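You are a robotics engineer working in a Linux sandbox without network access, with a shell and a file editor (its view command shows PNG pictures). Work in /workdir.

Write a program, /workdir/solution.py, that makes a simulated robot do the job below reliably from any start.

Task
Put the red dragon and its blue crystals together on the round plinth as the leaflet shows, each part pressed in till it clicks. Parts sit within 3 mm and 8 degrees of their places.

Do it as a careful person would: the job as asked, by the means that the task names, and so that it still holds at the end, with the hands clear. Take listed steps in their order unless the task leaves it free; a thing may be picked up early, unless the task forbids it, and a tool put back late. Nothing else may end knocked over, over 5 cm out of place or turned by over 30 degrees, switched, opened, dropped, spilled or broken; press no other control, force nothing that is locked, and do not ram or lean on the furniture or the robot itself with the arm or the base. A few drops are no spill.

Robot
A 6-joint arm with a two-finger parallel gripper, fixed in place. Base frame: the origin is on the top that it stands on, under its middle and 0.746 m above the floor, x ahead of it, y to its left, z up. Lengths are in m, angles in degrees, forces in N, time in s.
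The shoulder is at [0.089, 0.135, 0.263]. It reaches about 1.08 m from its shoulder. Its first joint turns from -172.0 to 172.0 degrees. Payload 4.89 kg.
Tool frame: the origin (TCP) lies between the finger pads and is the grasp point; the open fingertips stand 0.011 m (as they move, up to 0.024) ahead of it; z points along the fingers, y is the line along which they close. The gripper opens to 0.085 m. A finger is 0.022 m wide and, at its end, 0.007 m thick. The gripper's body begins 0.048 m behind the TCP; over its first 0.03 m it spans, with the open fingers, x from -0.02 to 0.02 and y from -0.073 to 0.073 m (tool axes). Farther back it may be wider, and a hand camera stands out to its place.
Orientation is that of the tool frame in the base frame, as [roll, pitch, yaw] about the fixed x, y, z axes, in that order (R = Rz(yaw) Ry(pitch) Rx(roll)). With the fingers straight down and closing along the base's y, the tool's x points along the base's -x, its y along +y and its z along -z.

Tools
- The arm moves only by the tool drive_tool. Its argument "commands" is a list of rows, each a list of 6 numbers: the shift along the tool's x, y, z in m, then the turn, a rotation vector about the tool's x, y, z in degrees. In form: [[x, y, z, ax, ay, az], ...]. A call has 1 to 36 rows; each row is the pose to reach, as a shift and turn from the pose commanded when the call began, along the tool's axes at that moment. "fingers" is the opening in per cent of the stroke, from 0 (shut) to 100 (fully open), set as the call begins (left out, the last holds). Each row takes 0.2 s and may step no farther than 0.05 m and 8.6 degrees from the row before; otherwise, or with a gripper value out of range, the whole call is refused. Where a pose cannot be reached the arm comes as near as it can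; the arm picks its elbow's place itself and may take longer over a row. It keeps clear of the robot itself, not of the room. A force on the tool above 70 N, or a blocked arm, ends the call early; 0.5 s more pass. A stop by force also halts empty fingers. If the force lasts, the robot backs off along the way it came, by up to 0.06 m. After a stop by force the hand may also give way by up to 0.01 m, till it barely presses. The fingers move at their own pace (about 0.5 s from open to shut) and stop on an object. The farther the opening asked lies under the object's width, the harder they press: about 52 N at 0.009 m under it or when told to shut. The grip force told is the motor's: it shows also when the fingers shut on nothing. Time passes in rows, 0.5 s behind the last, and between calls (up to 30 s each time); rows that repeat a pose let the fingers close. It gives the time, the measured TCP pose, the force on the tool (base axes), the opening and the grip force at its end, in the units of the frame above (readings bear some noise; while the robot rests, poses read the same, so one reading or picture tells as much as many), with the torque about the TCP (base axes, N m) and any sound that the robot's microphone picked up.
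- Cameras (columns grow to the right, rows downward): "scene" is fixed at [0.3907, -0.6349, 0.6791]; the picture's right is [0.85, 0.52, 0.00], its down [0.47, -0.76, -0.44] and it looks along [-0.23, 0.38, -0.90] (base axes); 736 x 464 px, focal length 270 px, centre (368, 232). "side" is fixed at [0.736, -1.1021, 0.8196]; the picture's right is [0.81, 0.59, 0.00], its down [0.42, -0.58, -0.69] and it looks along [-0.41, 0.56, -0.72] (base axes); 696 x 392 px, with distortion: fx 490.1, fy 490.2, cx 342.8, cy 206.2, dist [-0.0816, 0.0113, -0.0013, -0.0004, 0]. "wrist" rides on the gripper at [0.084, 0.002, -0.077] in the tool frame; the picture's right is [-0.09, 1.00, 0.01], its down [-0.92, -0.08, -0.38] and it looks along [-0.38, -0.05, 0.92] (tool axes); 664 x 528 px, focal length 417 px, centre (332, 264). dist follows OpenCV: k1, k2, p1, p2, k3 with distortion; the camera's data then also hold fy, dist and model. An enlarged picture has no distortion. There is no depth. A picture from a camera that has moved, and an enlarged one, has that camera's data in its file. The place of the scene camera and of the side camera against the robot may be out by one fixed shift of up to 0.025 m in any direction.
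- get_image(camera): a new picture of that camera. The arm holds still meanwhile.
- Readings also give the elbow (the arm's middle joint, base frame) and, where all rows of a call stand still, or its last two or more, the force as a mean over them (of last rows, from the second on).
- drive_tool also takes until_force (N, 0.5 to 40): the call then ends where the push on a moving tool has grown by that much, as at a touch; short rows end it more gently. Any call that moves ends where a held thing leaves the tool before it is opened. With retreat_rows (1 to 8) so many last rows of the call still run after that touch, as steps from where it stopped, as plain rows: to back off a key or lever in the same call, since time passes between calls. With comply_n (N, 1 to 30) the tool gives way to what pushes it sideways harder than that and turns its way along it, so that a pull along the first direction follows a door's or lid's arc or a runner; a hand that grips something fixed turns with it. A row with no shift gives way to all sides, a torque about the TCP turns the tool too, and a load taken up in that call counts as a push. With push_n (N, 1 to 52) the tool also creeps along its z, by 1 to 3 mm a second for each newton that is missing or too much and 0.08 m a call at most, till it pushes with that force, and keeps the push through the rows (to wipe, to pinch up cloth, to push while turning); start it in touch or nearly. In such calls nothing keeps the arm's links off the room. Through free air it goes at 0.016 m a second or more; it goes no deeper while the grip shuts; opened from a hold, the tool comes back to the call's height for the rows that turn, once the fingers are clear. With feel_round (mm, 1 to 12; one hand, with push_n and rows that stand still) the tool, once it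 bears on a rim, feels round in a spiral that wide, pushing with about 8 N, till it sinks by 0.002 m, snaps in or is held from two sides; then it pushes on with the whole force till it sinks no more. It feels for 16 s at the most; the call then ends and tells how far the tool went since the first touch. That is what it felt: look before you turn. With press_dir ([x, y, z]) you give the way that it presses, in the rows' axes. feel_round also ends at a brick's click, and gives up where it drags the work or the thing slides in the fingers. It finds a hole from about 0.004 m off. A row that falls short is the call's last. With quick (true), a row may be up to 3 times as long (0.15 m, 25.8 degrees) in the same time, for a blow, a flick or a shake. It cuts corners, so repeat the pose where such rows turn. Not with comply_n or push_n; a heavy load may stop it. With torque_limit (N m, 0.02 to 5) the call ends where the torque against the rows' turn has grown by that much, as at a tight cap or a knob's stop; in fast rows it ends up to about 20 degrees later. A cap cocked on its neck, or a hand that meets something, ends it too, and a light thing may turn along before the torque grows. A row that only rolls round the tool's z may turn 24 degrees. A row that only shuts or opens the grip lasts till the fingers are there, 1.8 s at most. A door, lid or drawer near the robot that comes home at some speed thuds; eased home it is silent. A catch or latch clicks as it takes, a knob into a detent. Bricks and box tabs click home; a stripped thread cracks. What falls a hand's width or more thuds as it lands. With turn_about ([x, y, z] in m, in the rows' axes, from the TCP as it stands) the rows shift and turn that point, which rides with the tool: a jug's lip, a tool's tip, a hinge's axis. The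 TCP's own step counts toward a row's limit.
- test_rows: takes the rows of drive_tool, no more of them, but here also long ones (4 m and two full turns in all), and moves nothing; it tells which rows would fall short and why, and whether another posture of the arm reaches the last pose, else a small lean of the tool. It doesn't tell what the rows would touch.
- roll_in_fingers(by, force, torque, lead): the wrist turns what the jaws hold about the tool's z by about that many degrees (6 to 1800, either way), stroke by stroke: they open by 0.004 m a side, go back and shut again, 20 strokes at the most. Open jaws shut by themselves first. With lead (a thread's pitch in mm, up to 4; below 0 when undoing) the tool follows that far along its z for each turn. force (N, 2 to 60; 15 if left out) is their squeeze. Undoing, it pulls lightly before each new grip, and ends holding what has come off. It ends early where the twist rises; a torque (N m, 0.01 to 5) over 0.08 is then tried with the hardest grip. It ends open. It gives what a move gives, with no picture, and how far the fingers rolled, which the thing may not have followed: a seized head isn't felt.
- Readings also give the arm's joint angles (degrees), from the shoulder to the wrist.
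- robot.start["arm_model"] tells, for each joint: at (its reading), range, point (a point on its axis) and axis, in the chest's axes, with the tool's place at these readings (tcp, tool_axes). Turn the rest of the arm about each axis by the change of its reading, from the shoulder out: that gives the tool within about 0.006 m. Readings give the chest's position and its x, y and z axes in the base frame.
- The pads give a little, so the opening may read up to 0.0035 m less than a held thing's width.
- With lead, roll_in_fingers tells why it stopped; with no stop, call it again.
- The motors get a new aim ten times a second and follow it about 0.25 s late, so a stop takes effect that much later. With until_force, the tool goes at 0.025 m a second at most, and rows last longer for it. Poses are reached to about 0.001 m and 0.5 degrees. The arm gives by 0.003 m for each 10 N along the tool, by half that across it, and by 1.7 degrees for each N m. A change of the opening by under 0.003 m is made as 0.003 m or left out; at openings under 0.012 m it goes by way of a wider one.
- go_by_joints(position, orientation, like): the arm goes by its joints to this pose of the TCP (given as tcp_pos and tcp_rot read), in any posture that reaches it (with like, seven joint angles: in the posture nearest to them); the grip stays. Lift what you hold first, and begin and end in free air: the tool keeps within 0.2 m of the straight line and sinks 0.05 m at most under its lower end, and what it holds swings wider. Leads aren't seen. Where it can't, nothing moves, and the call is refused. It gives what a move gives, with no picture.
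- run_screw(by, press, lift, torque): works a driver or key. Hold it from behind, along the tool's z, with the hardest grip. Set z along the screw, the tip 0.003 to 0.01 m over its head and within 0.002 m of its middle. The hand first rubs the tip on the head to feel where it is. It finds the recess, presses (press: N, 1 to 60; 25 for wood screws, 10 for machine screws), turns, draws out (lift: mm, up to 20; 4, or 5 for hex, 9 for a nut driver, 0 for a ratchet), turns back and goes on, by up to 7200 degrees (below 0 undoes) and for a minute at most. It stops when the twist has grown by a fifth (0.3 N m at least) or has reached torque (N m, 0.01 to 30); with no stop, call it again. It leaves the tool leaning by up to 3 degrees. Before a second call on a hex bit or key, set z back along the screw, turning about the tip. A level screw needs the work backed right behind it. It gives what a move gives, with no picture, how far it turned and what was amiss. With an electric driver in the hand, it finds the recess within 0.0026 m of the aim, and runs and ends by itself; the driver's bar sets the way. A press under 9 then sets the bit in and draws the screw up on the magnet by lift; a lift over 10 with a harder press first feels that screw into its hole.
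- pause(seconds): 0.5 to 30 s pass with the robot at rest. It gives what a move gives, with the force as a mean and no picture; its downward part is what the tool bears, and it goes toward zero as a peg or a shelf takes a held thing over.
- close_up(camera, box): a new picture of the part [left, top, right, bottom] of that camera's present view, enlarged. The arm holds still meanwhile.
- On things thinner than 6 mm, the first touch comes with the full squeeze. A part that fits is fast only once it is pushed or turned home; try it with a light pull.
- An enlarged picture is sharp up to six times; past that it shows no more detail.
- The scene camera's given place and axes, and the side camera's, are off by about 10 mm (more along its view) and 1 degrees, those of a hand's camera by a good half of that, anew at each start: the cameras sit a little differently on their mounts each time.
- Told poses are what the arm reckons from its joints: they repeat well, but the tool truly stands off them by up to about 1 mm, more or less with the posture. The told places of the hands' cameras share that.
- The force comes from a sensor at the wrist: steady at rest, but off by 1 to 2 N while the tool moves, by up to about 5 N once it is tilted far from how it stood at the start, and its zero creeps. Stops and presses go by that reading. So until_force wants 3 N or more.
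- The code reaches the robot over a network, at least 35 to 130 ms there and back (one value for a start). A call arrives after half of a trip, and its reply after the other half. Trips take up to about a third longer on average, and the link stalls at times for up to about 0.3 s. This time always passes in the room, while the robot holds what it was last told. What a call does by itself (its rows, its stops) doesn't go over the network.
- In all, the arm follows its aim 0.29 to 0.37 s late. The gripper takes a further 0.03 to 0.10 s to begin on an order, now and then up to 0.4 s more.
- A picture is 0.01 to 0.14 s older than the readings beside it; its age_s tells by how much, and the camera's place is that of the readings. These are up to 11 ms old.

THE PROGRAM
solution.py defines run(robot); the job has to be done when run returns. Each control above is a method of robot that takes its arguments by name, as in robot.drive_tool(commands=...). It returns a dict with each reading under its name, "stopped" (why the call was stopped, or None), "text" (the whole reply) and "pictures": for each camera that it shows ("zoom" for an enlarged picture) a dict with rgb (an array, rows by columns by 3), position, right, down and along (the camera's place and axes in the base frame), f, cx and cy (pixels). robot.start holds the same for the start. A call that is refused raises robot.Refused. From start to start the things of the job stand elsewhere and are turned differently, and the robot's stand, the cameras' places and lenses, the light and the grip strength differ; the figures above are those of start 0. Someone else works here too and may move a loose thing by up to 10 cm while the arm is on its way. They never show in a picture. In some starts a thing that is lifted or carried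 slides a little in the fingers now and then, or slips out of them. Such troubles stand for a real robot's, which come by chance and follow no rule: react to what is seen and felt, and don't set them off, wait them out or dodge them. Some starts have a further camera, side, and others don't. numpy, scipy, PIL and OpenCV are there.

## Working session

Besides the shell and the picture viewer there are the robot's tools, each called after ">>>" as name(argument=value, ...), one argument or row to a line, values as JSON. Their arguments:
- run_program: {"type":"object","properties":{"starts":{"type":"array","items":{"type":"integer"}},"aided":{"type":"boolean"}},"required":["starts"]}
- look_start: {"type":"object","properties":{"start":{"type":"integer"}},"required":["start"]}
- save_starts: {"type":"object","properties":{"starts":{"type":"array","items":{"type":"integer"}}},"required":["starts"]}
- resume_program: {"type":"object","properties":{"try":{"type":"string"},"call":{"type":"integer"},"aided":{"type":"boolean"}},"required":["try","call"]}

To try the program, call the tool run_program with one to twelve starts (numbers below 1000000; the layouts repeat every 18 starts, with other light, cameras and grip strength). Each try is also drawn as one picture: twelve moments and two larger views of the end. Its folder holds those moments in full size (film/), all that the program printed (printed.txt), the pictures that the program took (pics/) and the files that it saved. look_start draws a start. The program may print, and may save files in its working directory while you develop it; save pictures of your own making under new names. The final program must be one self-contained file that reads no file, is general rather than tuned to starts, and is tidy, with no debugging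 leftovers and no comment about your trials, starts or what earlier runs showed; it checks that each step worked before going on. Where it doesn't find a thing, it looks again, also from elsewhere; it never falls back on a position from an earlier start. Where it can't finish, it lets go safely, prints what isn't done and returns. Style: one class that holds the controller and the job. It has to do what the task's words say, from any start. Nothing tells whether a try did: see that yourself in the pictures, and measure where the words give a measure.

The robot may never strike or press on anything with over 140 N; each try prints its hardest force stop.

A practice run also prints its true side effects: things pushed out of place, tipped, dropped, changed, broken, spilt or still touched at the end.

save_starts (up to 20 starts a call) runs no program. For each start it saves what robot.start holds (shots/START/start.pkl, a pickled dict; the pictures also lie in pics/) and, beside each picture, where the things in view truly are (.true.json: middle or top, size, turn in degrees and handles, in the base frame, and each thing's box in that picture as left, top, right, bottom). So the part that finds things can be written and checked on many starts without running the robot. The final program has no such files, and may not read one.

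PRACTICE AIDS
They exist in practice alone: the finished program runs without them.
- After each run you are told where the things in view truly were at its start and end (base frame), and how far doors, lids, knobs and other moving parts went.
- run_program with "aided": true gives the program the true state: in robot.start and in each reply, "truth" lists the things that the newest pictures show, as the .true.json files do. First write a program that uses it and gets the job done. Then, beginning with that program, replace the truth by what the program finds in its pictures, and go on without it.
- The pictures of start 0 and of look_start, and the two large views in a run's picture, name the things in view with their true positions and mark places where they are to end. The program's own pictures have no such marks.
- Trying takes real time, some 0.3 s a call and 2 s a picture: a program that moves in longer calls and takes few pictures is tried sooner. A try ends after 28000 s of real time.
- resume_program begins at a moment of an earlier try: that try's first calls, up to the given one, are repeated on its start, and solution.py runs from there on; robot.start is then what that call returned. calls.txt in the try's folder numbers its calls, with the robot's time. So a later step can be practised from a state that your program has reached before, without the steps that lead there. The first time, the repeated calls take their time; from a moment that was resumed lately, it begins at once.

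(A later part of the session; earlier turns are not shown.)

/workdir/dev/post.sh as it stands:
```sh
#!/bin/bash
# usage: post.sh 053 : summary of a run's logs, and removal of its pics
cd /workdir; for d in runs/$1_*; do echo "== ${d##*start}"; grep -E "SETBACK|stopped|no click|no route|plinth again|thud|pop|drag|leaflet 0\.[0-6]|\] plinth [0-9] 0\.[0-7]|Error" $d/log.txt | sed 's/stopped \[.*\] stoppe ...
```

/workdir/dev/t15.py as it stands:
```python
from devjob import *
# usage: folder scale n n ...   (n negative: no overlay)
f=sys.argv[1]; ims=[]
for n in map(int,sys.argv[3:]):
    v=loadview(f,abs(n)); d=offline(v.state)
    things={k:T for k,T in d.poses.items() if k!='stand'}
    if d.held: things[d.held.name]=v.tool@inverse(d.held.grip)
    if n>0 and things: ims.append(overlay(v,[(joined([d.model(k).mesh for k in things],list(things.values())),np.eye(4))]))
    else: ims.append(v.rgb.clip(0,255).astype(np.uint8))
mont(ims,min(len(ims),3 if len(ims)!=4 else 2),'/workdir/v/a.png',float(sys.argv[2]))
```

>>> run_program(
  starts=[308,310,311,312,313,314,315,316,317,318,319,320],
  aided=true,
)

```text
start 308: the program ran to its end; ended at 1047 s after 693 calls; force stops 0; side effects: none; picture: runs/053_start308/film.png
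truly, at the start (base frame, m): dragon plinth middle [0.483, -0.227, 0.012], turned 123.0 degrees; crystal cluster middle [0.224, -0.217, 0.008], turned 63.0 degrees; dragon body middle [0.825, -0.343, 0.023], turned 138.0 degrees; dragon tail middle [0.683, -0.334, 0.019], turned -10.0 degrees; dragon wing middle [0.702, -0.458, 0.064], turned 140.0 degrees; dragon wing middle [0.336, -0.15, 0.064], turned 140.0 degrees; dragon neck middle [0.613, -0.041, 0.008], turned -131.0 degrees; dragon head middle [0.695, -0.135, 0.008], turned -140.0 degrees
truly, at the end (base frame, m): dragon plinth middle [0.483, -0.227, 0.012], turned 123.0 degrees; crystal cluster middle [0.504, -0.172, 0.041], turned 33.0 degrees; dragon body middle [0.476, -0.232, 0.053], turned 123.0 degrees; dragon tail middle [0.417, -0.251, 0.104], turned 120.0 degrees; dragon wing middle [0.508, -0.284, 0.127], turned 120.0 degrees; dragon wing middle [0.442, -0.181, 0.127], turned 125.0 degrees; dragon neck middle [0.503, -0.214, 0.104], turned 123.0 degrees; dragon head middle [0.518, -0.204, 0.144], turned 123.0 degrees; leaflet middle [0.383, -0.505, 0.128], turned 136.0 degrees
The dragon and its crystals are in their places. | setbacks 0 MB 406 cpu 188

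start 310: the program ran to its end; ended at 1108 s after 742 calls; force stops 0; side effects: none; picture: runs/053_start310/film.png
truly, at the start (base frame, m): dragon plinth middle [0.051, -0.566, 0.01], turned -15.0 degrees; crystal cluster middle [0.002, -0.25, 0.007], turned 114.0 degrees; dragon body middle [0.28, -0.731, 0.021], turned -9.0 degrees; dragon tail middle [0.277, -0.516, 0.017], turned -99.0 degrees; dragon wing middle [0.045, -0.827, 0.062], turned 88.0 degrees; dragon wing middle [0.061, -0.349, 0.062], turned 88.0 degrees; dragon neck middle [0.185, -0.319, 0.006], turned 11.0 degrees; dragon head middle [0.228, -0.196, 0.006], turned 161.0 degrees
truly, at the end (base frame, m): dragon plinth middle [0.051, -0.567, 0.01], turned -15.0 degrees; crystal cluster middle [0.072, -0.621, 0.039], turned -105.0 degrees; dragon body middle [0.053, -0.558, 0.051], turned -15.0 degrees; dragon tail middle [0.083, -0.505, 0.102], turned -17.0 degrees; dragon wing middle [-0.006, -0.542, 0.125], turned -16.0 degrees; dragon wing middle [0.112, -0.573, 0.125], turned -13.0 degrees; dragon neck middle [0.045, -0.59, 0.102], turned -15.0 degrees; dragon head middle [0.04, -0.606, 0.142], turned -15.0 degrees; leaflet middle [-0.209, -0.563, 0.135], turned 90.0 degrees
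The dragon and its crystals are in their places. | setbacks 1 MB 432 cpu 149

start 311: the program ran to its end; ended at 903 s after 632 calls; force stops 0; side effects: none; picture: runs/053_start311/film.png
truly, at the start (base frame, m): dragon plinth middle [0.197, -0.56, 0.009], turned 63.0 degrees; crystal cluster middle [0.285, -0.328, 0.006], turned -108.0 degrees; dragon body middle [0.259, -0.839, 0.02], turned 70.0 degrees; dragon tail middle [0.383, -0.713, 0.016], turned 8.0 degrees; dragon wing middle [0.167, -0.795, 0.06], turned 89.0 degrees; dragon wing middle [0.179, -0.319, 0.06], turned 89.0 degrees; dragon neck middle [0.432, -0.497, 0.006], turned -114.0 degrees; dragon head middle [0.438, -0.308, 0.005], turned 42.0 degrees; leaflet middle [-0.099, -0.598, 0.139], turned 95.0 degrees
truly, at the end (base frame, m): dragon plinth middle [0.197, -0.56, 0.009], turned 63.0 degrees; crystal cluster middle [0.254, -0.55, 0.038], turned -27.0 degrees; dragon body middle [0.19, -0.556, 0.049], turned 63.0 degrees; dragon tail middle [0.145, -0.516, 0.099], turned 61.0 degrees; dragon wing middle [0.162, -0.609, 0.122], turned 61.0 degrees; dragon wing middle [0.216, -0.502, 0.122], turned 65.0 degrees; dragon neck middle [0.218, -0.57, 0.099], turned 63.0 degrees; dragon head middle [0.233, -0.579, 0.138], turned 62.0 degrees
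The dragon and its crystals are in their places. | setbacks 0 MB 439 cpu 125

start 312: the program ran to its end; ended at 956 s after 625 calls; force stops 0; side effects: none; picture: runs/053_start312/film.png
truly, at the start (base frame, m): dragon plinth middle [0.552, 0.163, 0.013], turned 155.0 degrees; crystal cluster middle [0.402, 0.325, 0.009], turned 96.0 degrees; dragon body middle [0.786, -0.041, 0.026], turned 94.0 degrees; dragon tail middle [0.804, 0.194, 0.021], turned 128.0 degrees; dragon wing middle [0.828, 0.049, 0.071], turned 177.0 degrees; dragon wing middle [0.339, 0.077, 0.071], turned 177.0 degrees; dragon neck middle [0.345, 0.27, 0.009], turned -117.0 degrees; dragon head middle [0.434, -0.003, 0.009], turned 28.0 degrees
truly, at the end (base frame, m): dragon plinth middle [0.552, 0.162, 0.013], turned 155.0 degrees; crystal cluster middle [0.539, 0.227, 0.046], turned 65.0 degrees; dragon body middle [0.548, 0.154, 0.059], turned 155.0 degrees; dragon tail middle [0.504, 0.101, 0.116], turned 153.0 degrees; dragon wing middle [0.609, 0.123, 0.142], turned 152.0 degrees; dragon wing middle [0.485, 0.182, 0.142], turned 157.0 degrees; dragon neck middle [0.563, 0.187, 0.116], turned 155.0 degrees; dragon head middle [0.571, 0.204, 0.161], turned 155.0 degrees
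The dragon and its crystals are in their places. | setbacks 0 MB 406 cpu 177

start 313: the program ran to its end; ended at 2229 s after 1509 calls; force stops 0; side effects: none; picture: runs/053_start313/film.png
truly, at the start (base frame, m): dragon plinth middle [0.437, -0.423, 0.005], turned -61.0 degrees; crystal cluster middle [0.516, -0.704, 0.001], turned 57.0 degrees; dragon body middle [0.35, -0.136, 0.015], turned -176.0 degrees; dragon tail middle [0.157, -0.35, 0.001], turned -26.0 degrees; dragon wing middle [0.284, -0.207, 0.055], turned -50.0 degrees; dragon wing middle [0.587, -0.573, 0.055], turned -50.0 degrees; dragon neck middle [0.646, -0.549, 0.001], turned 68.0 degrees; dragon head middle [0.554, -0.802, 0.001], turned -132.0 degrees; leaflet middle [0.652, -0.286, 0.116], turned -60.0 degrees
truly, at the end (base frame, m): dragon plinth middle [0.437, -0.422, 0.005], turned -61.0 degrees; crystal cluster middle [0.412, -0.474, 0.033], turned -151.0 degrees; dragon body middle [0.444, -0.418, 0.045], turned -61.0 degrees; dragon tail middle [0.502, -0.404, 0.095], turned -64.0 degrees; dragon wing middle [0.417, -0.365, 0.117], turned -64.0 degrees; dragon wing middle [0.472, -0.471, 0.117], turned -62.0 degrees; dragon neck middle [0.416, -0.433, 0.095], turned -61.0 degrees; dragon head middle [0.401, -0.441, 0.134], turned -62.0 degrees; leaflet middle [0.652, -0.286, 0.116], turned -60.0 degrees
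The dragon and its crystals are in their places. | setbacks 6 MB 409 cpu 322

start 314: the program ran to its end; ended at 1196 s after 831 calls; force stops 0; side effects: none; picture: runs/053_start314/film.png
truly, at the start (base frame, m): dragon plinth middle [0.05, -0.568, 0.006], turned 0.0 degrees; crystal cluster middle [0.087, -0.407, 0.002], turned -106.0 degrees; dragon body middle [0.312, -0.941, 0.018], turned 151.0 degrees; dragon tail middle [0.291, -0.608, 0.014], turned 30.0 degrees; dragon wing middle [0.086, -0.786, 0.063], turned 92.0 degrees; dragon wing middle [0.068, -0.298, 0.063], turned 92.0 degrees; dragon neck middle [0.28, -0.269, 0.002], turned -105.0 degrees; dragon head middle [0.014, -0.404, 0.002], turned 56.0 degrees
truly, at the end (base frame, m): dragon plinth middle [0.05, -0.568, 0.006], turned 0.0 degrees; crystal cluster middle [0.088, -0.62, 0.038], turned 90.0 degrees; dragon body middle [0.05, -0.558, 0.051], turned 0.0 degrees; dragon tail middle [0.067, -0.493, 0.108], turned -2.0 degrees; dragon wing middle [-0.017, -0.557, 0.133], turned -2.0 degrees; dragon wing middle [0.117, -0.557, 0.133], turned 2.0 degrees; dragon neck middle [0.05, -0.594, 0.108], turned 2.0 degrees; dragon head middle [0.05, -0.613, 0.151], turned 0.0 degrees; leaflet middle [-0.19, -0.567, 0.129], turned 97.0 degrees
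The dragon and its crystals are in their places. | setbacks 0 MB 415 cpu 138

start 315: the program ran to its end; ended at 985 s after 679 calls; force stops 0; side effects: none; picture: runs/053_start315/film.png
truly, at the start (base frame, m): dragon plinth middle [0.205, -0.533, 0.009], turned 166.0 degrees; crystal cluster middle [0.263, -0.28, 0.005], turned 91.0 degrees; dragon body middle [0.276, -0.877, 0.021], turned 97.0 degrees; dragon tail middle [0.371, -0.533, 0.008], turned -127.0 degrees; dragon wing middle [0.152, -0.784, 0.066], turned 94.0 degrees; dragon wing middle [0.12, -0.297, 0.066], turned 94.0 degrees; dragon neck middle [0.063, -0.527, 0.005], turned -74.0 degrees; dragon head middle [0.421, -0.61, 0.005], turned 107.0 degrees
truly, at the end (base frame, m): dragon plinth middle [0.205, -0.533, 0.009], turned 166.0 degrees; crystal cluster middle [0.181, -0.473, 0.041], turned -14.0 degrees; dragon body middle [0.203, -0.542, 0.054], turned 166.0 degrees; dragon tail middle [0.169, -0.602, 0.111], turned 163.0 degrees; dragon wing middle [0.268, -0.56, 0.136], turned 164.0 degrees; dragon wing middle [0.137, -0.526, 0.136], turned 167.0 degrees; dragon neck middle [0.212, -0.508, 0.111], turned 165.0 degrees; dragon head middle [0.216, -0.489, 0.155], turned 166.0 degrees
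The dragon and its crystals are in their places. | setbacks 1 MB 400 cpu 152

start 316: the program ran to its end; ended at 980 s after 652 calls; force stops 0; side effects: none; picture: runs/053_start316/film.png
truly, at the start (base frame, m): dragon plinth middle [0.292, -0.556, 0.007], turned 13.0 degrees; crystal cluster middle [0.12, -0.464, 0.004], turned -43.0 degrees; dragon body middle [0.231, -0.843, 0.019], turned -16.0 degrees; dragon tail middle [0.061, -0.751, 0.015], turned -96.0 degrees; dragon wing middle [0.121, -0.819, 0.061], turned 87.0 degrees; dragon wing middle [0.148, -0.338, 0.061], turned 87.0 degrees; dragon neck middle [0.122, -0.654, 0.003], turned 164.0 degrees; dragon head middle [0.405, -0.756, 0.003], turned 16.0 degrees; leaflet middle [-0.15, -0.561, 0.134], turned 89.0 degrees
truly, at the end (base frame, m): dragon plinth middle [0.291, -0.558, 0.007], turned 13.0 degrees; crystal cluster middle [0.338, -0.598, 0.038], turned -167.0 degrees; dragon body middle [0.289, -0.549, 0.05], turned 13.0 degrees; dragon tail middle [0.291, -0.485, 0.103], turned 11.0 degrees; dragon wing middle [0.227, -0.563, 0.127], turned 12.0 degrees; dragon wing middle [0.351, -0.534, 0.127], turned 15.0 degrees; dragon neck middle [0.297, -0.582, 0.103], turned 13.0 degrees; dragon head middle [0.301, -0.599, 0.144], turned 13.0 degrees
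The dragon and its crystals are in their places. | setbacks 0 MB 396 cpu 197

start 317: the program ran to its end; ended at 1170 s after 806 calls; force stops 0; side effects: none; picture: runs/053_start317/film.png
truly, at the start (base frame, m): dragon plinth middle [0.043, 0.568, 0.004], turned 51.0 degrees; crystal cluster middle [-0.036, 0.286, 0.001], turned -141.0 degrees; dragon body middle [0.087, 0.898, 0.015], turned 176.0 degrees; dragon tail middle [0.047, 0.8, 0.003], turned -26.0 degrees; dragon wing middle [0.194, 0.832, 0.056], turned -91.0 degrees; dragon wing middle [0.189, 0.354, 0.056], turned -91.0 degrees; dragon neck middle [0.132, 0.348, 0.001], turned 48.0 degrees; dragon head middle [0.265, 0.439, 0.001], turned 153.0 degrees; leaflet middle [0.447, 0.559, 0.133], turned -95.0 degrees
truly, at the end (base frame, m): dragon plinth middle [0.043, 0.567, 0.004], turned 52.0 degrees; crystal cluster middle [0.101, 0.565, 0.034], turned -38.0 degrees; dragon body middle [0.036, 0.572, 0.045], turned 52.0 degrees; dragon tail middle [-0.001, 0.621, 0.096], turned 49.0 degrees; dragon wing middle [-0.003, 0.525, 0.119], turned 50.0 degrees; dragon wing middle [0.073, 0.621, 0.119], turned 54.0 degrees; dragon neck middle [0.061, 0.552, 0.096], turned 52.0 degrees; dragon head middle [0.075, 0.541, 0.136], turned 52.0 degrees; leaflet middle [0.449, 0.559, 0.133], turned -95.0 degrees
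The dragon and its crystals are in their places. | setbacks 2 MB 404 cpu 192

start 318: the program ran to its end; ended at 1047 s after 692 calls; force stops 0; side effects: none; picture: runs/053_start318/film.png
truly, at the start (base frame, m): dragon plinth middle [0.299, -0.49, 0.012], turned -100.0 degrees; crystal cluster middle [0.383, -0.18, 0.008], turned 17.0 degrees; dragon body middle [0.391, -0.837, 0.024], turned -5.0 degrees; dragon tail middle [0.419, -0.7, 0.011], turned 163.0 degrees; dragon wing middle [0.216, -0.766, 0.067], turned 93.0 degrees; dragon wing middle [0.187, -0.281, 0.067], turned 93.0 degrees; dragon neck middle [0.417, -0.223, 0.008], turned -37.0 degrees; dragon head middle [0.421, -0.383, 0.008], turned -131.0 degrees; leaflet middle [-0.001, -0.514, 0.126], turned 108.0 degrees
truly, at the end (base frame, m): dragon plinth middle [0.299, -0.49, 0.012], turned -100.0 degrees; crystal cluster middle [0.242, -0.518, 0.043], turned 79.0 degrees; dragon body middle [0.308, -0.491, 0.056], turned -100.0 degrees; dragon tail middle [0.368, -0.519, 0.111], turned -102.0 degrees; dragon wing middle [0.318, -0.426, 0.136], turned -99.0 degrees; dragon wing middle [0.297, -0.556, 0.136], turned -99.0 degrees; dragon neck middle [0.274, -0.485, 0.111], turned -100.0 degrees; dragon head middle [0.255, -0.482, 0.154], turned -101.0 degrees; leaflet middle [-0.001, -0.514, 0.126], turned 108.0 degrees
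The dragon and its crystals are in their places. | setbacks 0 MB 405 cpu 151

start 319: the program ran to its end; ended at 1300 s after 879 calls; force stops 0; side effects: none; picture: runs/053_start319/film.png
truly, at the start (base frame, m): dragon plinth middle [0.237, -0.605, 0.012], turned 166.0 degrees; crystal cluster middle [0.045, -0.373, 0.008], turned 121.0 degrees; dragon body middle [0.035, -0.814, 0.024], turned -161.0 degrees; dragon tail middle [0.162, -0.91, 0.019], turned 53.0 degrees; dragon wing middle [0.115, -0.844, 0.068], turned 91.0 degrees; dragon wing middle [0.107, -0.356, 0.068], turned 91.0 degrees; dragon neck middle [0.052, -0.633, 0.008], turned -123.0 degrees; dragon head middle [0.266, -0.446, 0.007], turned -151.0 degrees; leaflet middle [-0.137, -0.736, 0.133], turned 90.0 degrees
truly, at the end (base frame, m): dragon plinth middle [0.237, -0.605, 0.012], turned 166.0 degrees; crystal cluster middle [0.213, -0.545, 0.044], turned 76.0 degrees; dragon body middle [0.235, -0.614, 0.056], turned 166.0 degrees; dragon tail middle [0.202, -0.673, 0.113], turned 164.0 degrees; dragon wing middle [0.299, -0.632, 0.138], turned 163.0 degrees; dragon wing middle [0.169, -0.599, 0.138], turned 168.0 degrees; dragon neck middle [0.244, -0.579, 0.113], turned 165.0 degrees; dragon head middle [0.248, -0.561, 0.157], turned 166.0 degrees
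The dragon and its crystals are in their places. | setbacks 3 MB 404 cpu 269

start 320: the program ran to its end; ended at 1062 s after 745 calls; force stops 0; side effects: none; picture: runs/053_start320/film.png
truly, at the start (base frame, m): dragon plinth middle [0.207, -0.551, 0.01], turned 103.0 degrees; crystal cluster middle [0.216, -0.229, 0.006], turned 83.0 degrees; dragon body middle [0.243, -0.883, 0.021], turned -17.0 degrees; dragon tail middle [0.407, -0.798, 0.017], turned -143.0 degrees; dragon wing middle [0.153, -0.808, 0.062], turned 94.0 degrees; dragon wing middle [0.116, -0.329, 0.062], turned 94.0 degrees; dragon neck middle [0.076, -0.541, 0.006], turned -95.0 degrees; dragon head middle [0.356, -0.609, 0.006], turned 123.0 degrees
truly, at the end (base frame, m): dragon plinth middle [0.207, -0.551, 0.01], turned 103.0 degrees; crystal cluster middle [0.246, -0.506, 0.039], turned 13.0 degrees; dragon body middle [0.198, -0.553, 0.051], turned 103.0 degrees; dragon tail middle [0.136, -0.552, 0.103], turned 103.0 degrees; dragon wing middle [0.211, -0.613, 0.126], turned 101.0 degrees; dragon wing middle [0.184, -0.493, 0.126], turned 105.0 degrees; dragon neck middle [0.231, -0.546, 0.103], turned 102.0 degrees; dragon head middle [0.248, -0.542, 0.144], turned 103.0 degrees; leaflet middle [-0.105, -0.509, 0.126], turned 99.0 degrees
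The dragon and its crystals are in their places. | setbacks 0 MB 405 cpu 156
```

```bash
cd /workdir; dev/post.sh 053
```

```text
== 308
[348s p49] TRUE dragon body [ 0.825 -0.343 0.023] -> [ 0.554 -0.396 0.033] -45.0 0
[413s p55] TRUE dragon body [ 0.554 -0.396 0.033] -> [ 0.476 -0.232 0.053] 123.0 0
[493s p63] TRUE dragon tail [ 0.683 -0.334 0.019] -> [ 0.598 -0.127 0.019] -131.0 84
[569s p72] TRUE dragon tail [ 0.598 -0.127 0.019] -> [ 0.417 -0.251 0.106] 120.0 0
[684s p84] TRUE dragon wing [ 0.336 -0.15 0.064] -> [ 0.508 -0.284 0.127] 120.0 0
[743s p92] TRUE dragon wing [ 0.508 -0.284 0.127] -> [ 0.442 -0.181 0.127] 125.0 0
[816s p101] TRUE dragon neck [ 0.613 -0.041 0.008] -> [ 0.483 -0.056 0.038] 50.0 0
[878s p107] TRUE dragon neck [ 0.483 -0.056 0.038] -> [ 0.503 -0.214 0.104] 123.0 0
[957s p116] TRUE dragon head [ 0.695 -0.135 0.008] -> [ 0.473 -0.063 0.035] -40.0 1
[1040s p124] TRUE dragon head [ 0.473 -0.063 0.035] -> [ 0.518 -0.204 0.144] 123.0 0
The dragon and its crystals are in their places.
== 310
[277s p39] TRUE dragon wing [ 0.061 -0.349 0.062] -> [ 0.225 -0.355 0.062] 88.0 1
[293s p43] SETBACK the crystal isn't where it was
[500s p69] TRUE dragon body [ 0.28 -0.731 0.021] -> [ 0.227 -0.648 0.031] -135.0 0
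[558s p75] TRUE dragon body [ 0.227 -0.648 0.031] -> [ 0.053 -0.558 0.051] -15.0 0
[626s p84] TRUE dragon tail [ 0.277 -0.516 0.017] -> [ 0.084 -0.505 0.103] -17.0 0
[744s p96] TRUE dragon wing [ 0.045 -0.827 0.062] -> [-0.006 -0.542 0.125] -16.0 0
[819s p104] TRUE dragon wing [ 0.225 -0.355 0.062] -> [ 0.112 -0.573 0.125] -13.0 0
[902s p113] TRUE dragon neck [ 0.185 -0.319 0.006] -> [ 0.225 -0.406 0.036] -2.0 0
[961s p119] TRUE dragon neck [ 0.225 -0.406 0.036] -> [ 0.045 -0.59 0.102] -15.0 0
[1042s p128] TRUE dragon head [ 0.228 -0.196 0.006] -> [ 0.213 -0.403 0.033] -92.0 1
[1101s p134] TRUE dragon head [ 0.213 -0.403 0.033] -> [ 0.04 -0.606 0.142] -15.0 0
The dragon and its crystals are in their places.
== 311
[280s p49] TRUE dragon body [ 0.259 -0.839 0.02 ] -> [ 0.088 -0.669 0.03 ] 45.0 0
[339s p55] TRUE dragon body [ 0.088 -0.669 0.03 ] -> [ 0.19 -0.556 0.049] 63.0 0
[421s p66] TRUE dragon tail [ 0.383 -0.713 0.016] -> [ 0.288 -0.384 0.048] -91.0 2
[481s p72] TRUE dragon tail [ 0.288 -0.384 0.048] -> [ 0.145 -0.516 0.099] 61.0 0
[555s p80] TRUE dragon wing [ 0.179 -0.319 0.06 ] -> [ 0.162 -0.609 0.122] 61.0 0
[620s p88] TRUE dragon wing [ 0.162 -0.609 0.122] -> [ 0.216 -0.502 0.122] 65.0 0
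[699s p99] TRUE dragon neck [ 0.432 -0.497 0.006] -> [ 0.26 -0.372 0.035] 0.0 0
[763s p105] TRUE dragon neck [ 0.26 -0.372 0.035] -> [ 0.218 -0.57 0.099] 63.0 0
[833s p114] TRUE dragon head [ 0.438 -0.308 0.005] -> [ 0.248 -0.368 0.032] -91.0 1
[897s p120] TRUE dragon head [ 0.248 -0.368 0.032] -> [ 0.233 -0.579 0.138] 62.0 1
The dragon and its crystals are in their places.
== 312
[291s p45] TRUE dragon body [ 0.786 -0.041 0.026] -> [ 0.562 -0.024 0.026] -2.0 99
[364s p52] TRUE dragon body [ 0.562 -0.024 0.026] -> [0.548 0.154 0.06 ] 155.0 0
[483s p65] TRUE dragon tail [0.804 0.194 0.021] -> [0.503 0.101 0.118] 152.0 0
[587s p77] TRUE dragon wing [0.339 0.077 0.071] -> [0.609 0.123 0.142] 152.0 0
[652s p85] TRUE dragon wing [0.609 0.123 0.142] -> [0.485 0.182 0.142] 157.0 0
[717s p93] TRUE dragon neck [0.345 0.27 0.009] -> [ 0.577 -0.023 0.009] -90.0 107
[792s p99] TRUE dragon neck [ 0.577 -0.023 0.009] -> [0.563 0.187 0.116] 155.0 0
[881s p108] TRUE dragon head [ 0.434 -0.003 0.009] -> [0.787 0.053 0.04 ] 87.0 1
[949s p114] TRUE dragon head [0.787 0.053 0.04 ] -> [0.571 0.204 0.161] 155.0 0
The dragon and its crystals are in their places.
== 313
[248s p44] stopped in row 6: the held thing left the tool
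[252s p44] SETBACK the body slipped out of the fingers
[254s p44] TRUE dragon body [ 0.35 -0.136 0.015] -> [ 0.378 -0.267 0.015] -110.0 99
[324s p53] TRUE dragon body [ 0.378 -0.267 0.015] -> [ 0.567 -0.683 0.026] 135.0 0
[390s p59] TRUE dragon body [ 0.567 -0.683 0.026] -> [ 0.444 -0.418 0.045] -61.0 0
[441s p65] stopped in row 5: the held thing left the tool
[442s p65] SETBACK the tail slipped out of the fingers
[447s p65] TRUE dragon tail [ 0.157 -0.35 0.001] -> [ 0.161 -0.35 0.002] -18.0 124
[525s p75] TRUE dragon tail [ 0.161 -0.35 0.002] -> [ 0.486 -0.558 0.043] 40.0 1
[588s p81] TRUE dragon tail [ 0.486 -0.558 0.043] -> [ 0.502 -0.404 0.095] -64.0 0
[662s p89] TRUE dragon wing [ 0.587 -0.573 0.055] -> [ 0.417 -0.365 0.117] -64.0 0
[1107s p110] TRUE dragon wing [ 0.417 -0.365 0.117] -> [ 0.518 -0.569 0.058] -140.0 3
[1515s p128] SETBACK the left wing didn't go into its hole
[1518s p128] TRUE dragon wing [ 0.518 -0.569 0.058] -> [ 0.494 -0.571 0.015] -154.0 89
== 314
[394s p58] TRUE dragon body [ 0.312 -0.941 0.018] -> [ 0.211 -0.586 0.03 ] -45.0 0
[448s p64] TRUE dragon body [ 0.211 -0.586 0.03 ] -> [ 0.05 -0.558 0.051] 0.0 0
[508s p71] TRUE dragon head [ 0.014 -0.404 0.002] -> [-0.015 -0.842 0.002] 155.0 74
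[564s p78] TRUE dragon tail [ 0.291 -0.608 0.014] -> [ 0.067 -0.493 0.109] -2.0 0
[602s p82] heard: pop [2.7, -6.2, 10.4]
[733s p94] TRUE dragon wing [ 0.068 -0.298 0.063] -> [-0.017 -0.557 0.133] -2.0 0
[831s p103] TRUE dragon wing [-0.017 -0.557 0.133] -> [ 0.14 -0.726 0.063] 2.0 2
[892s p109] TRUE dragon wing [ 0.14 -0.726 0.063] -> [ 0.117 -0.557 0.133] 2.0 0
[990s p118] TRUE dragon neck [ 0.28 -0.269 0.002] -> [ 0.087 -0.735 0.035] 2.0 0
[1050s p124] TRUE dragon neck [ 0.087 -0.735 0.035] -> [ 0.05 -0.594 0.108] 2.0 0
[1125s p133] TRUE dragon head [-0.015 -0.842 0.002] -> [ 0.267 -0.711 0.032] -178.0 1
[1188s p139] TRUE dragon head [ 0.267 -0.711 0.032] -> [ 0.05 -0.613 0.151] 0.0 1
The dragon and its crystals are in their places.
== 315
[268s p44] TRUE dragon body [ 0.276 -0.877 0.021] -> [ 0.336 -0.434 0.033] -90.0 0
[288s p49] stopped in row 12: the held thing left the tool
[293s p49] SETBACK the body slipped out of the fingers
[295s p49] TRUE dragon body [ 0.336 -0.434 0.033] -> [ 0.344 -0.468 0.033] -174.0 0
[295s p49] TRUE dragon tail [ 0.371 -0.533 0.008] -> [ 0.42 -0.558 0.017] -131.0 84
[371s p58] TRUE dragon body [ 0.344 -0.468 0.033] -> [ 0.203 -0.542 0.054] 166.0 0
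[451s p66] TRUE dragon tail [ 0.42 -0.558 0.017] -> [ 0.35 -0.448 0.017] -130.0 84
[515s p73] TRUE dragon tail [ 0.35 -0.448 0.017] -> [ 0.169 -0.601 0.112] 162.0 0
[638s p87] TRUE dragon wing [ 0.12 -0.297 0.066] -> [ 0.268 -0.56 0.136] 164.0 0
[709s p95] TRUE dragon wing [ 0.268 -0.56 0.136] -> [ 0.137 -0.526 0.136] 167.0 0
[780s p104] TRUE dragon neck [ 0.063 -0.527 0.005] -> [ 0.308 -0.336 0.038] -177.0 0
[842s p110] TRUE dragon neck [ 0.308 -0.336 0.038] -> [ 0.212 -0.508 0.111] 165.0 0
[921s p119] TRUE dragon head [ 0.421 -0.61 0.005] -> [ 0.294 -0.34 0.035] -86.0 1
[978s p125] TRUE dragon head [ 0.294 -0.34 0.035] -> [ 0.216 -0.489 0.155] 166.0 0
== 316
[348s p51] TRUE dragon body [ 0.231 -0.843 0.019] -> [ 0.076 -0.517 0.019] -92.0 99
[411s p58] TRUE dragon body [ 0.076 -0.517 0.019] -> [ 0.29 -0.548 0.051] 13.0 0
[534s p71] TRUE dragon tail [ 0.061 -0.751 0.015] -> [ 0.292 -0.485 0.104] 11.0 0
[636s p83] TRUE dragon wing [ 0.148 -0.338 0.061] -> [ 0.227 -0.563 0.127] 12.0 0
[705s p91] TRUE dragon wing [ 0.227 -0.563 0.127] -> [ 0.351 -0.534 0.127] 15.0 0
[783s p100] TRUE dragon neck [ 0.122 -0.654 0.003] -> [ 0.144 -0.389 0.035] -94.0 0
[838s p106] TRUE dragon neck [ 0.144 -0.389 0.035] -> [ 0.297 -0.582 0.103] 13.0 0
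[913s p115] TRUE dragon head [ 0.405 -0.756 0.003] -> [ 0.318 -0.411 0.032] -3.0 0
[972s p121] TRUE dragon head [ 0.318 -0.411 0.032] -> [ 0.301 -0.599 0.144] 13.0 0
The dragon and its crystals are in their places.
== 317
[196s p35] SETBACK the crystal isn't where it was
[393s p61] TRUE dragon body [0.087 0.898 0.015] -> [0.218 0.548 0.015] 88.0 99
[446s p67] TRUE dragon body [0.218 0.548 0.015] -> [0.279 0.729 0.026] -90.0 0
[508s p73] TRUE dragon body [0.279 0.729 0.026] -> [0.036 0.572 0.045] 52.0 0
[576s p81] TRUE dragon tail [0.047 0.8 0.003] -> [0.218 0.546 0.003] -150.0 129
[622s p87] TRUE dragon tail [0.218 0.546 0.003] -> [0.218 0.546 0.012] -175.0 84
[686s p94] TRUE dragon tail [0.218 0.546 0.012] -> [-0.001 0.622 0.098] 49.0 0
[786s p106] TRUE dragon wing [0.189 0.354 0.056] -> [-0.003 0.525 0.119] 50.0 0
[856s p114] TRUE dragon wing [-0.003 0.525 0.119] -> [0.073 0.62 0.119] 54.0 0
[927s p123] TRUE dragon neck [0.132 0.348 0.001] -> [0.105 0.401 0.031] 0.0 0
[995s p129] TRUE dragon neck [0.105 0.401 0.031] -> [0.062 0.552 0.096] 52.0 0
[1018s p134] stopped in row 10: the force on the tool changed by as much as was asked
[1022s p134] SETBACK the hand met something on its way
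[1100s p141] TRUE dragon head [0.265 0.439 0.001] -> [0.105 0.391 0.028] -1.0 1
== 318
[332s p51] TRUE dragon body [ 0.391 -0.837 0.024] -> [ 0.278 -0.241 0.024] -47.0 99
[391s p57] TRUE dragon body [ 0.278 -0.241 0.024] -> [ 0.368 -0.795 0.035] 90.0 0
[452s p63] TRUE dragon body [ 0.368 -0.795 0.035] -> [ 0.308 -0.492 0.056] -100.0 0
[517s p71] TRUE dragon tail [ 0.419 -0.7 0.011] -> [ 0.385 -0.615 0.02 ] -85.0 84
[574s p78] TRUE dragon tail [ 0.385 -0.615 0.02 ] -> [ 0.368 -0.519 0.112] -103.0 0
[697s p90] TRUE dragon wing [ 0.187 -0.281 0.067] -> [ 0.318 -0.426 0.136] -99.0 0
[765s p98] TRUE dragon wing [ 0.318 -0.426 0.136] -> [ 0.297 -0.556 0.136] -99.0 0
[851s p107] TRUE dragon neck [ 0.417 -0.223 0.008] -> [ 0.392 -0.705 0.04 ] 2.0 0
[907s p113] TRUE dragon neck [ 0.392 -0.705 0.04 ] -> [ 0.274 -0.485 0.111] -100.0 0
[980s p122] TRUE dragon head [ 0.421 -0.383 0.008] -> [ 0.391 -0.689 0.037] -177.0 1
[1039s p128] TRUE dragon head [ 0.391 -0.689 0.037] -> [ 0.255 -0.482 0.154] -101.0 0
The dragon and its crystals are in their places.
== 319
[341s p51] TRUE dragon body [ 0.035 -0.814 0.024] -> [ 0.065 -0.52 0.024] -92.0 99
[359s p56] stopped in row 13: the held thing left the tool
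[370s p56] SETBACK the body slipped out of the fingers
[372s p56] TRUE dragon body [ 0.065 -0.52 0.024] -> [ 0.105 -0.483 0.035] -26.0 0
[454s p67] TRUE dragon body [ 0.105 -0.483 0.035] -> [ 0.235 -0.614 0.056] 166.0 0
[526s p75] TRUE dragon tail [ 0.162 -0.91 0.019] -> [ 0.036 -0.729 0.02 ] 49.0 84
[564s p80] SETBACK the tail slipped out of the fingers
[564s p80] stopped in row 1: the held thing left the tool
[566s p80] SETBACK the hand met something on its way
[572s p80] TRUE dragon tail [ 0.036 -0.729 0.02 ] -> [ 0.043 -0.748 0.02 ] 97.0 84
[632s p89] TRUE dragon tail [ 0.043 -0.748 0.02 ] -> [ 0.036 -0.73 0.02 ] 50.0 84
[723s p98] TRUE dragon tail [ 0.036 -0.73 0.02 ] -> [ 0.233 -0.425 0.055] -89.0 2
[786s p104] TRUE dragon tail [ 0.233 -0.425 0.055] -> [ 0.202 -0.673 0.113] 164.0 0
[848s p112] TRUE dragon wing [ 0.107 -0.356 0.068] -> [ 0.299 -0.632 0.138] 163.0 0
== 320
[324s p50] TRUE dragon body [ 0.243 -0.883 0.021] -> [ 0.215 -0.271 0.021] -91.0 99
[379s p56] TRUE dragon body [ 0.215 -0.271 0.021] -> [ 0.26 -0.84 0.031] 89.0 0
[437s p62] TRUE dragon body [ 0.26 -0.84 0.031] -> [ 0.199 -0.553 0.051] 103.0 0
[509s p70] TRUE dragon tail [ 0.407 -0.798 0.017] -> [ 0.248 -0.856 0.017] -85.0 84
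[571s p77] TRUE dragon tail [ 0.248 -0.856 0.017] -> [ 0.135 -0.552 0.104] 103.0 0
[680s p89] TRUE dragon wing [ 0.116 -0.329 0.062] -> [ 0.211 -0.614 0.126] 101.0 0
[742s p97] TRUE dragon wing [ 0.211 -0.614 0.126] -> [ 0.184 -0.493 0.126] 105.0 0
[808s p105] TRUE dragon neck [ 0.076 -0.541 0.006] -> [ 0.216 -0.271 0.006] -92.0 95
[872s p112] TRUE dragon neck [ 0.216 -0.271 0.006] -> [ 0.318 -0.742 0.036] -175.0 0
[928s p118] TRUE dragon neck [ 0.318 -0.742 0.036] -> [ 0.231 -0.546 0.103] 102.0 0
[1000s p127] TRUE dragon head [ 0.356 -0.609 0.006] -> [ 0.276 -0.367 0.033] -86.0 1
[1055s p133] TRUE dragon head [ 0.276 -0.367 0.033] -> [ 0.248 -0.542 0.144] 103.0 1
The dragon and its crystals are in their places.
4.1G	runs
```

```bash
cd /workdir; sed -i 's/|drag|/|\\] drag|/' dev/post.sh; for s in 308 310 311 312 314 315 316 318 319 320; do rm -rf runs/053_start$s/views; done; sed -n '/checkpoint left wing/,/checkpoint neck/p' runs/053_start313/log.txt | grep -v "\] press" | cut -c1-130 | head -120; grep -B6 -A3 "SETBACK the hand met" runs/053_start317/log.txt | cut -c1-200
```

```text
[666s p91] === checkpoint left wing call 445
[670s p92] plinth check 0.82 doubted []
[678s p94] locate left wing 0.86 [0. 0.078] up [-0.04 -0.01 1. ]
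[678s p94] plan left wing 2.18 ['plinth'] () False
[686s p94] grasp 0 z [-0. 0. -1.] tilt 2.0
[686s p95] pregrasp 0.91 [ 0. -0.2 0.2]
[690s p95] gripped 12.4 11.77 [-0.9 -1.5 0. ]
[692s p96] in hand 0.73 [-2.4 0. 5.4] [ 2.5 -5.5 23.3] gap 12.4
[703s p96] carried to plinth 0.07 up [-0. 0. 1.] tilt 6.0
[705s p97] in hand 0.77 [ 0.2 0.2 -0.1] [ 0.2 0.2 -0. ] gap 12.4
[705s p97] aim 0.6 [ 0. 0. -0.4] -0.55
[741s p98] in hand 0.71 [-3.5 1.9 1. ] [ 3.3 6.9 -0.7] gap 12.4
[750s p98] carried to plinth 6.07 up [ 0. -0. 1.] tilt 5.0
[752s p99] in hand 0.75 [-0.8 0.4 0.5] [1.2 2.2 0.5] gap 12.4
[752s p99] aim 0.59 [ 0.1 0. -0.7] -0.58
[790s p100] in hand 0.67 [-2.3 1.1 0.4] [ 2.1 3.8 -0.3] gap 12.4
[799s p100] carried to plinth 12.08 up [ 0. -0. 1.] tilt 11.0
[800s p101] in hand 0.65 [-0.9 0.7 0.5] [ 0.9 2.2 -0.7] gap 12.4
[800s p101] aim 0.73 [-0.1 -0.2 -0.8] -0.59
[844s p102] in hand 0.65 [-0.9 -0.2 -0.3] [0.3 0.7 1.7] gap 12.4
[859s p102] carried to left rack 15.25 up [0. 0. 1.] tilt 14.0
[860s p103] in hand 0.69 [-1. 0.7 0.9] [ 1.2 3.2 -1.5] gap 12.4
[860s p103] aim 0.93 [ 0.9 0. -0.5] -0.09
[911s p104] in hand 0.73 [-0.2 -0.1 0.4] [-1.7 2. -1.1] gap 12.0
[916s p104] carried to left rack 18.27 up [0. 0. 1.] tilt 18.0
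[918s p105] in hand 0.71 [ 0.5 -0.3 -0.1] [-0.3 -0.8 -0.6] gap 12.0
[918s p105] aim 0.91 [ 0.7 -0.4 -0.3] -0.05
[1000s p106] in hand 0.71 [-0.9 0.5 0.9] [ 0.8 3.1 -1.1] gap 12.4
[1011s p106] carried to left rack 21.28 up [0. 0. 1.] tilt 20.0
[1012s p107] in hand 0.81 [ 2.2 -1.1 -3.4] [ 3.5 9.8 -3.6] gap 12.4
[1012s p107] aim 0.91 [-0.1 -0.9 -0. ] -0.01
[1017s p108] in hand 0.83 [-0.3 0.3 -0.1] [ 0.1 0.6 -1.1] gap 12.4
[1023s p108] carried to left rack 21.5 up [0. 0. 1.] tilt 31.0
[1025s p109] in hand 0.75 [-0.7 -0.2 0.4] [ 0.4 1.4 -0.9] gap 12.0
[1025s p109] aim 0.88 [-0.3 -0.3 0.1] -0.0
[1099s p110] in hand 0.74 [0.2 0.6 0.3] [ 0.7 -0.1 -0.6] gap 12.0
[1099s p110] in hole [ 2.1 -0.3 3.4] [ 0.5 -1. -1.2]
[1107s p110] TRUE dragon wing [ 0.417 -0.365 0.117] -> [ 0.518 -0.569 0.058] -140.0 3
[1107s p111] plinth check 0.79 doubted []
[1116s p113] locate left wing 0.76 [0.002 3.958] up [-0.05 0.02 1. ]
[1116s p113] plan left wing 2.18 ['plinth'] () False
[1123s p113] grasp 0 z [-0. 0. -1.] tilt 3.0
[1123s p114] pregrasp 0.9 [ 0. -0.1 0.2]
[1127s p114] gripped 12.4 11.77 [-1.8 1.7 1. ]
[1129s p115] in hand 0.64 [-3.7 -0.4 7.3] [ 0.2 -1.4 6.7] gap 12.4
[1142s p115] carried to plinth 0.07 up [-0. 0. 1.] tilt 2.0
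[1143s p116] in hand 0.7 [-0.5 1.1 -0.2] [1.2 0.3 0.3] gap 12.4
[1143s p116] aim 0.59 [ 0.1 -0.1 -0.2] -0.45
[1174s p117] in hand 0.69 [-1.9 0.5 -0.2] [0.8 2. 0.5] gap 12.4
[1180s p117] carried to plinth 6.07 up [ 0. -0. 1.] tilt 3.0
[1182s p118] in hand 0.62 [-0.8 0.4 0.3] [0.5 1.9 0.3] gap 12.4
[1182s p118] aim 0.61 [ 0. 0.3 -0.4] -0.47
[1214s p119] in hand 0.65 [-1.7 0.2 0.2] [0.7 2.8 0.9] gap 12.4
[1222s p119] carried to plinth 12.08 up [ 0. -0. 1.] tilt 7.0
[1224s p120] in hand 0.62 [-0.6 0.4 0.6] [ 0.4 2. -0.1] gap 12.4
[1224s p120] aim 0.62 [ 0.2 0.1 -0.4] -0.58
[1248s p121] in hand 0.55 [-0.4 -0.6 -0.1] [-0.6 0.7 0.9] gap 12.4
[1260s p121] carried to left rack 15.24 up [0. 0. 1.] tilt 9.0
[1262s p122] in hand 0.65 [ 0.5 -0.3 -0.1] [-0.1 -0.6 0.6] gap 12.4
[1262s p122] aim 1.0 [ 0.9 0.1 -0.5] 0.0
[1304s p123] in hand 0.66 [-0.2 0.1 0.1] [0.6 1.1 0.3] gap 12.4
[1315s p123] carried to left rack 18.24 up [0. 0. 1.] tilt 9.0
[1316s p124] in hand 0.68 [ 0.4 -0.2 0.1] [0. 0.1 0.6] gap 12.4
[1316s p124] aim 0.79 [ 0.5 -0.1 -0.5] 0.09
[1396s p125] in hand 0.75 [-2.2 0.7 1. ] [-0.1 5.7 -1.1] gap 12.0
[1402s p125] carried to left rack 21.26 up [0. 0. 1.] tilt 15.0
[1403s p126] in hand 0.76 [-1. 0.6 0.1] [2.4 1.8 1.1] gap 12.0
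[1403s p126] aim 0.86 [-0. -0.7 -0.2] -0.02
[1440s p127] in hand 0.63 [-0.7 -0.3 0.3] [-0.4 1.5 0.9] gap 12.4
[1451s p127] carried to left rack 24.27 up [0. 0. 1.] tilt 19.0
[1452s p128] in hand 0.65 [-0.7 0.1 0.4] [0.5 1.7 0.8] gap 12.4
[1452s p128] aim 0.88 [ 0.4 -0.4 -0. ] -0.03
[1515s p128] SETBACK the left wing didn't go into its hole
[1518s p128] TRUE dragon wing [ 0.518 -0.569 0.058] -> [ 0.494 -0.571 0.015] -154.0 89
[1518s p129] plinth check 0.77 doubted []
[1526s p131] locate left wing 0.78 [ 0.051 89.149] up [-0.2 0.98 0.03]
[1526s p131] plan left wing 32.51 ['table', 'left rack', 'plinth'] () False
[1537s p131] grasp 2 z [ 0. -0.97 -0.26] tilt 17.0
[1537s p132] pregrasp 0.84 [-0.1 -0.2 0.3]
[1542s p132] gripped 14.8 14.48 [-0.5 0.2 0.8]
[1543s p133] in hand 0.81 [-0.1 -0.1 0.1] [-0.5 -0.1 -0. ] gap 14.8
[1548s p133] stopped [0.3958, -0.5821, 0.0589] [169.0, -5.4, -23.4] [-0.4, -0.2, -0.1] [0.01, -0.04, -0.03] stopped in row 8: the 
[1550s p133] SETBACK the left wing slipped out of the fingers
[1553s p133] TRUE dragon wing [ 0.417 -0.365 0.117] -> [ 0.456 -0.55 0.004] 81.0 68
[1566s p137] try left wing 0.75 [ 0.458 -0.576 0.014] 137 0.05 0.04
[1578s p139] locate left wing 0.73 [0. 0.116] up [-0.3 0.87 0.39]
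[1578s p139] plan left wing inf False () False
[1578s p139] plan left wing inf False ['neck'] False
[1578s p139] plan left wing inf False ['head'] False
[1578s p139] plan left wing inf False ['neck', 'head'] False
[1578s p139] plan left wing 23.83 ['right rack', 'plinth'] () False
[1578s p139] plan left wing 14.15 ['left rack', 'plinth'] () False
[1593s p139] drag [-0.03 -0.018 0. ] touch 2.65 [-0.3 0. 0.8] tilt 0.0
[1598s p139] dragged [-29.005 -17.759 -11.946] [2.7 1.2 7. ]
[1602s p139] TRUE dragon wing [ 0.456 -0.55 0.004] -> [ 0.436 -0.554 -0.006] 84.0 90
[1602s p140] plinth check 0.85 doubted []
[1609s p142] locate left wing 0.73 [ 0.017 24.889] up [-0.16 0.99 -0. ]
[1609s p142] plan left wing 32.89 ['table', 'left rack', 'plinth'] () False
[1619s p142] grasp 2 z [ 0. -0.97 -0.26] tilt 18.0
[1619s p143] pregrasp 0.72 [ 0.1 -0.1 -0.3]
[1623s p143] gripped 15.2 14.48 [ 1.1 -0.2 -0.3]
[1625s p144] in hand 0.87 [0.6 0.4 0.2] [-0.3 -0.8 -0.5] gap 15.2
[1630s p144] carried to table 21.2 up [-0.15 0.91 0.39] tilt 11.0
[1632s p145] in hand 0.81 [ 0.4 -0.5 -0.2] [ 2. -0.3 1.8] gap 14.8
[1646s p145] TRUE dragon wing [ 0.417 -0.365 0.117] -> [ 0.434 -0.596 0.01 ] 36.0 67
[1646s p146] plinth check 0.77 doubted []
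[1654s p148] locate left wing 0.76 [0.001 0.811] up [-0.16 0.91 0.39]
[1654s p148] plan left wing 14.52 ['left rack', 'plinth'] () False
[1664s p148] grasp 8 z [ 0.58 -0.41 -0.7 ] tilt 43.0
[1664s p149] pregrasp 0.95 [-0.2 -0. 0.2]
[1668s p149] gripped 13.2 11.77 [-1.7 2.6 5.5]
[1670s p150] in hand 0.94 [-0.2 1.3 0.1] [-1. 0.4 -7.7] gap 11.6
[1678s p150] carried to left rack 10.23 up [0. 0. 1.] tilt 45.0
[1679s p151] in hand 0.95 [ 0.1 0.6 -0. ] [-0. -0.1 -0.5] gap 11.6
[1679s p151] aim 0.99 [ 0.1 -0.5 -0. ] 0.08
[1697s p152] in hand 0.95 [-0.1 0. 0.1] [-0.1 0.6 -0.2] gap 11.6
[1697s p152] in hole [-0.7 0.2 0.3] [-0.3 0.5 -0.2]
[1704s p152] TRUE dragon wing [ 0.434 -0.596 0.01 ] -> [ 0.528 -0.557 0.056] 40.0 1
[1704s p153] plinth check 0.79 doubted []
[1712s p155] locate left wing 0.83 [0.001 1.965] up [-0.03 -0.02 1. ]
[999s p131] plinth after 0.8 [-0.2 0.2 0. ]
[999s p131] SEATED neck 6 [-0.2 -0.1 0.2] [0.3 0.1 0.5]
[999s p131] === checkpoint head call 682
[1009s p134] locate head 0.91 [0. 0.202] up [0.94 0.19 0.28]
[1009s p134] plan head 18.13 ['right rack', 'plinth'] () False
[1018s p134] stopped [0.3028, 0.4122, 0.0616] [-158.2, -22.9, 121.6] [-0.4, -0.6, -0.2] [0.1, -0.07, -0.01] stopped in row 10: the force on the tool changed by as much as was asked; the commanded pose
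[1022s p134] SETBACK the hand met something on its way
[1032s p137] locate head 0.9 [0. 0.06] up [0.94 0.19 0.28]
[1032s p137] plan head 18.79 ['left rack', 'plinth'] () False
[1043s p137] grasp 17 z [-0.64 -0.49 -0.59] tilt 31.0
```

```bash
cd /workdir/dev; python3 t15.py 053_start313 0.9 97 99 101 116 118 120; sed -n '/^\[705s/,/^\[741s/p' ../runs/053_start313/log.txt | cut -c1-100 | head -50
```

```text
[705s p97] in hand 0.77 [ 0.2 0.2 -0.1] [ 0.2 0.2 -0. ] gap 12.4
[705s p97] aim 0.6 [ 0. 0. -0.4] -0.55
[709s p97] press 121 [ 0.3 0.6 15. ] [ 0.8 0.2 -4.9]
[710s p97] press 121 [ 0.4 0.6 15. ] [ 0.5 0.3 -2.8]
[711s p97] press 121 [ 0.4 0.6 14.9] [-0.4 0.1 2.4]
[712s p97] press 121 [ 0.4 0.6 14.9] [-0.3 0.3 2.2]
[712s p97] press 121 [ 0.5 0.5 14.9] [-1.3 0.1 4.6]
[714s p97] press 118 [ 0.5 0.5 14.9] [-1. -0. 4.6]
[715s p97] press 115 [ 0. 0.5 13.9] [-0.3 0.1 2.7]
[716s p97] press 115 [ 0.2 0.4 13.9] [-0.6 -0. 5.1]
[717s p97] press 115 [ 0.2 0.4 13.8] [-0.7 -0.1 4.9]
[718s p97] press 115 [ 0.2 0.3 13.8] [ 1.6 -0.2 6.5]
[719s p97] press 115 [ 0.9 0.3 13.5] [-0.5 -0.4 8.9]
[721s p97] press 112 [ 1.3 0. 13.5] [-0.6 -1. 8.6]
[722s p97] press 109 [ 1.4 0.1 13.3] [ 0.7 -2.4 8.5]
[723s p97] press 109 [ 1.6 0.2 13.2] [ 0.6 -2.5 8.4]
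[724s p97] press 109 [ 2.5 -0.1 12.9] [ 2.1 -1.4 10.2]
[725s p97] press 106 [ 2.4 -0.1 13. ] [ 4.3 -0. 10.1]
[727s p97] press 103 [ 2.7 -0.5 12.6] [ 3.5 1.4 12.3]
[728s p97] press 100 [ 3.4 -1.1 12.2] [ 2.6 -0.4 13.9]
[729s p97] press 97 [ 3.7 -1.1 12.1] [ 2.3 -1.3 14.6]
[731s p97] press 94 [ 3.8 -0.9 12.1] [ 4.8 -5. 16.5]
[732s p97] press 91 [ 3.8 -1. 12.1] [ 5. -1.9 16.4]
[734s p97] press 88 [ 4.5 -1.1 11.7] [ 6.7 0. 15.1]
[741s p98] in hand 0.71 [-3.5 1.9 1. ] [ 3.3 6.9 -0.7] gap 12.4
```

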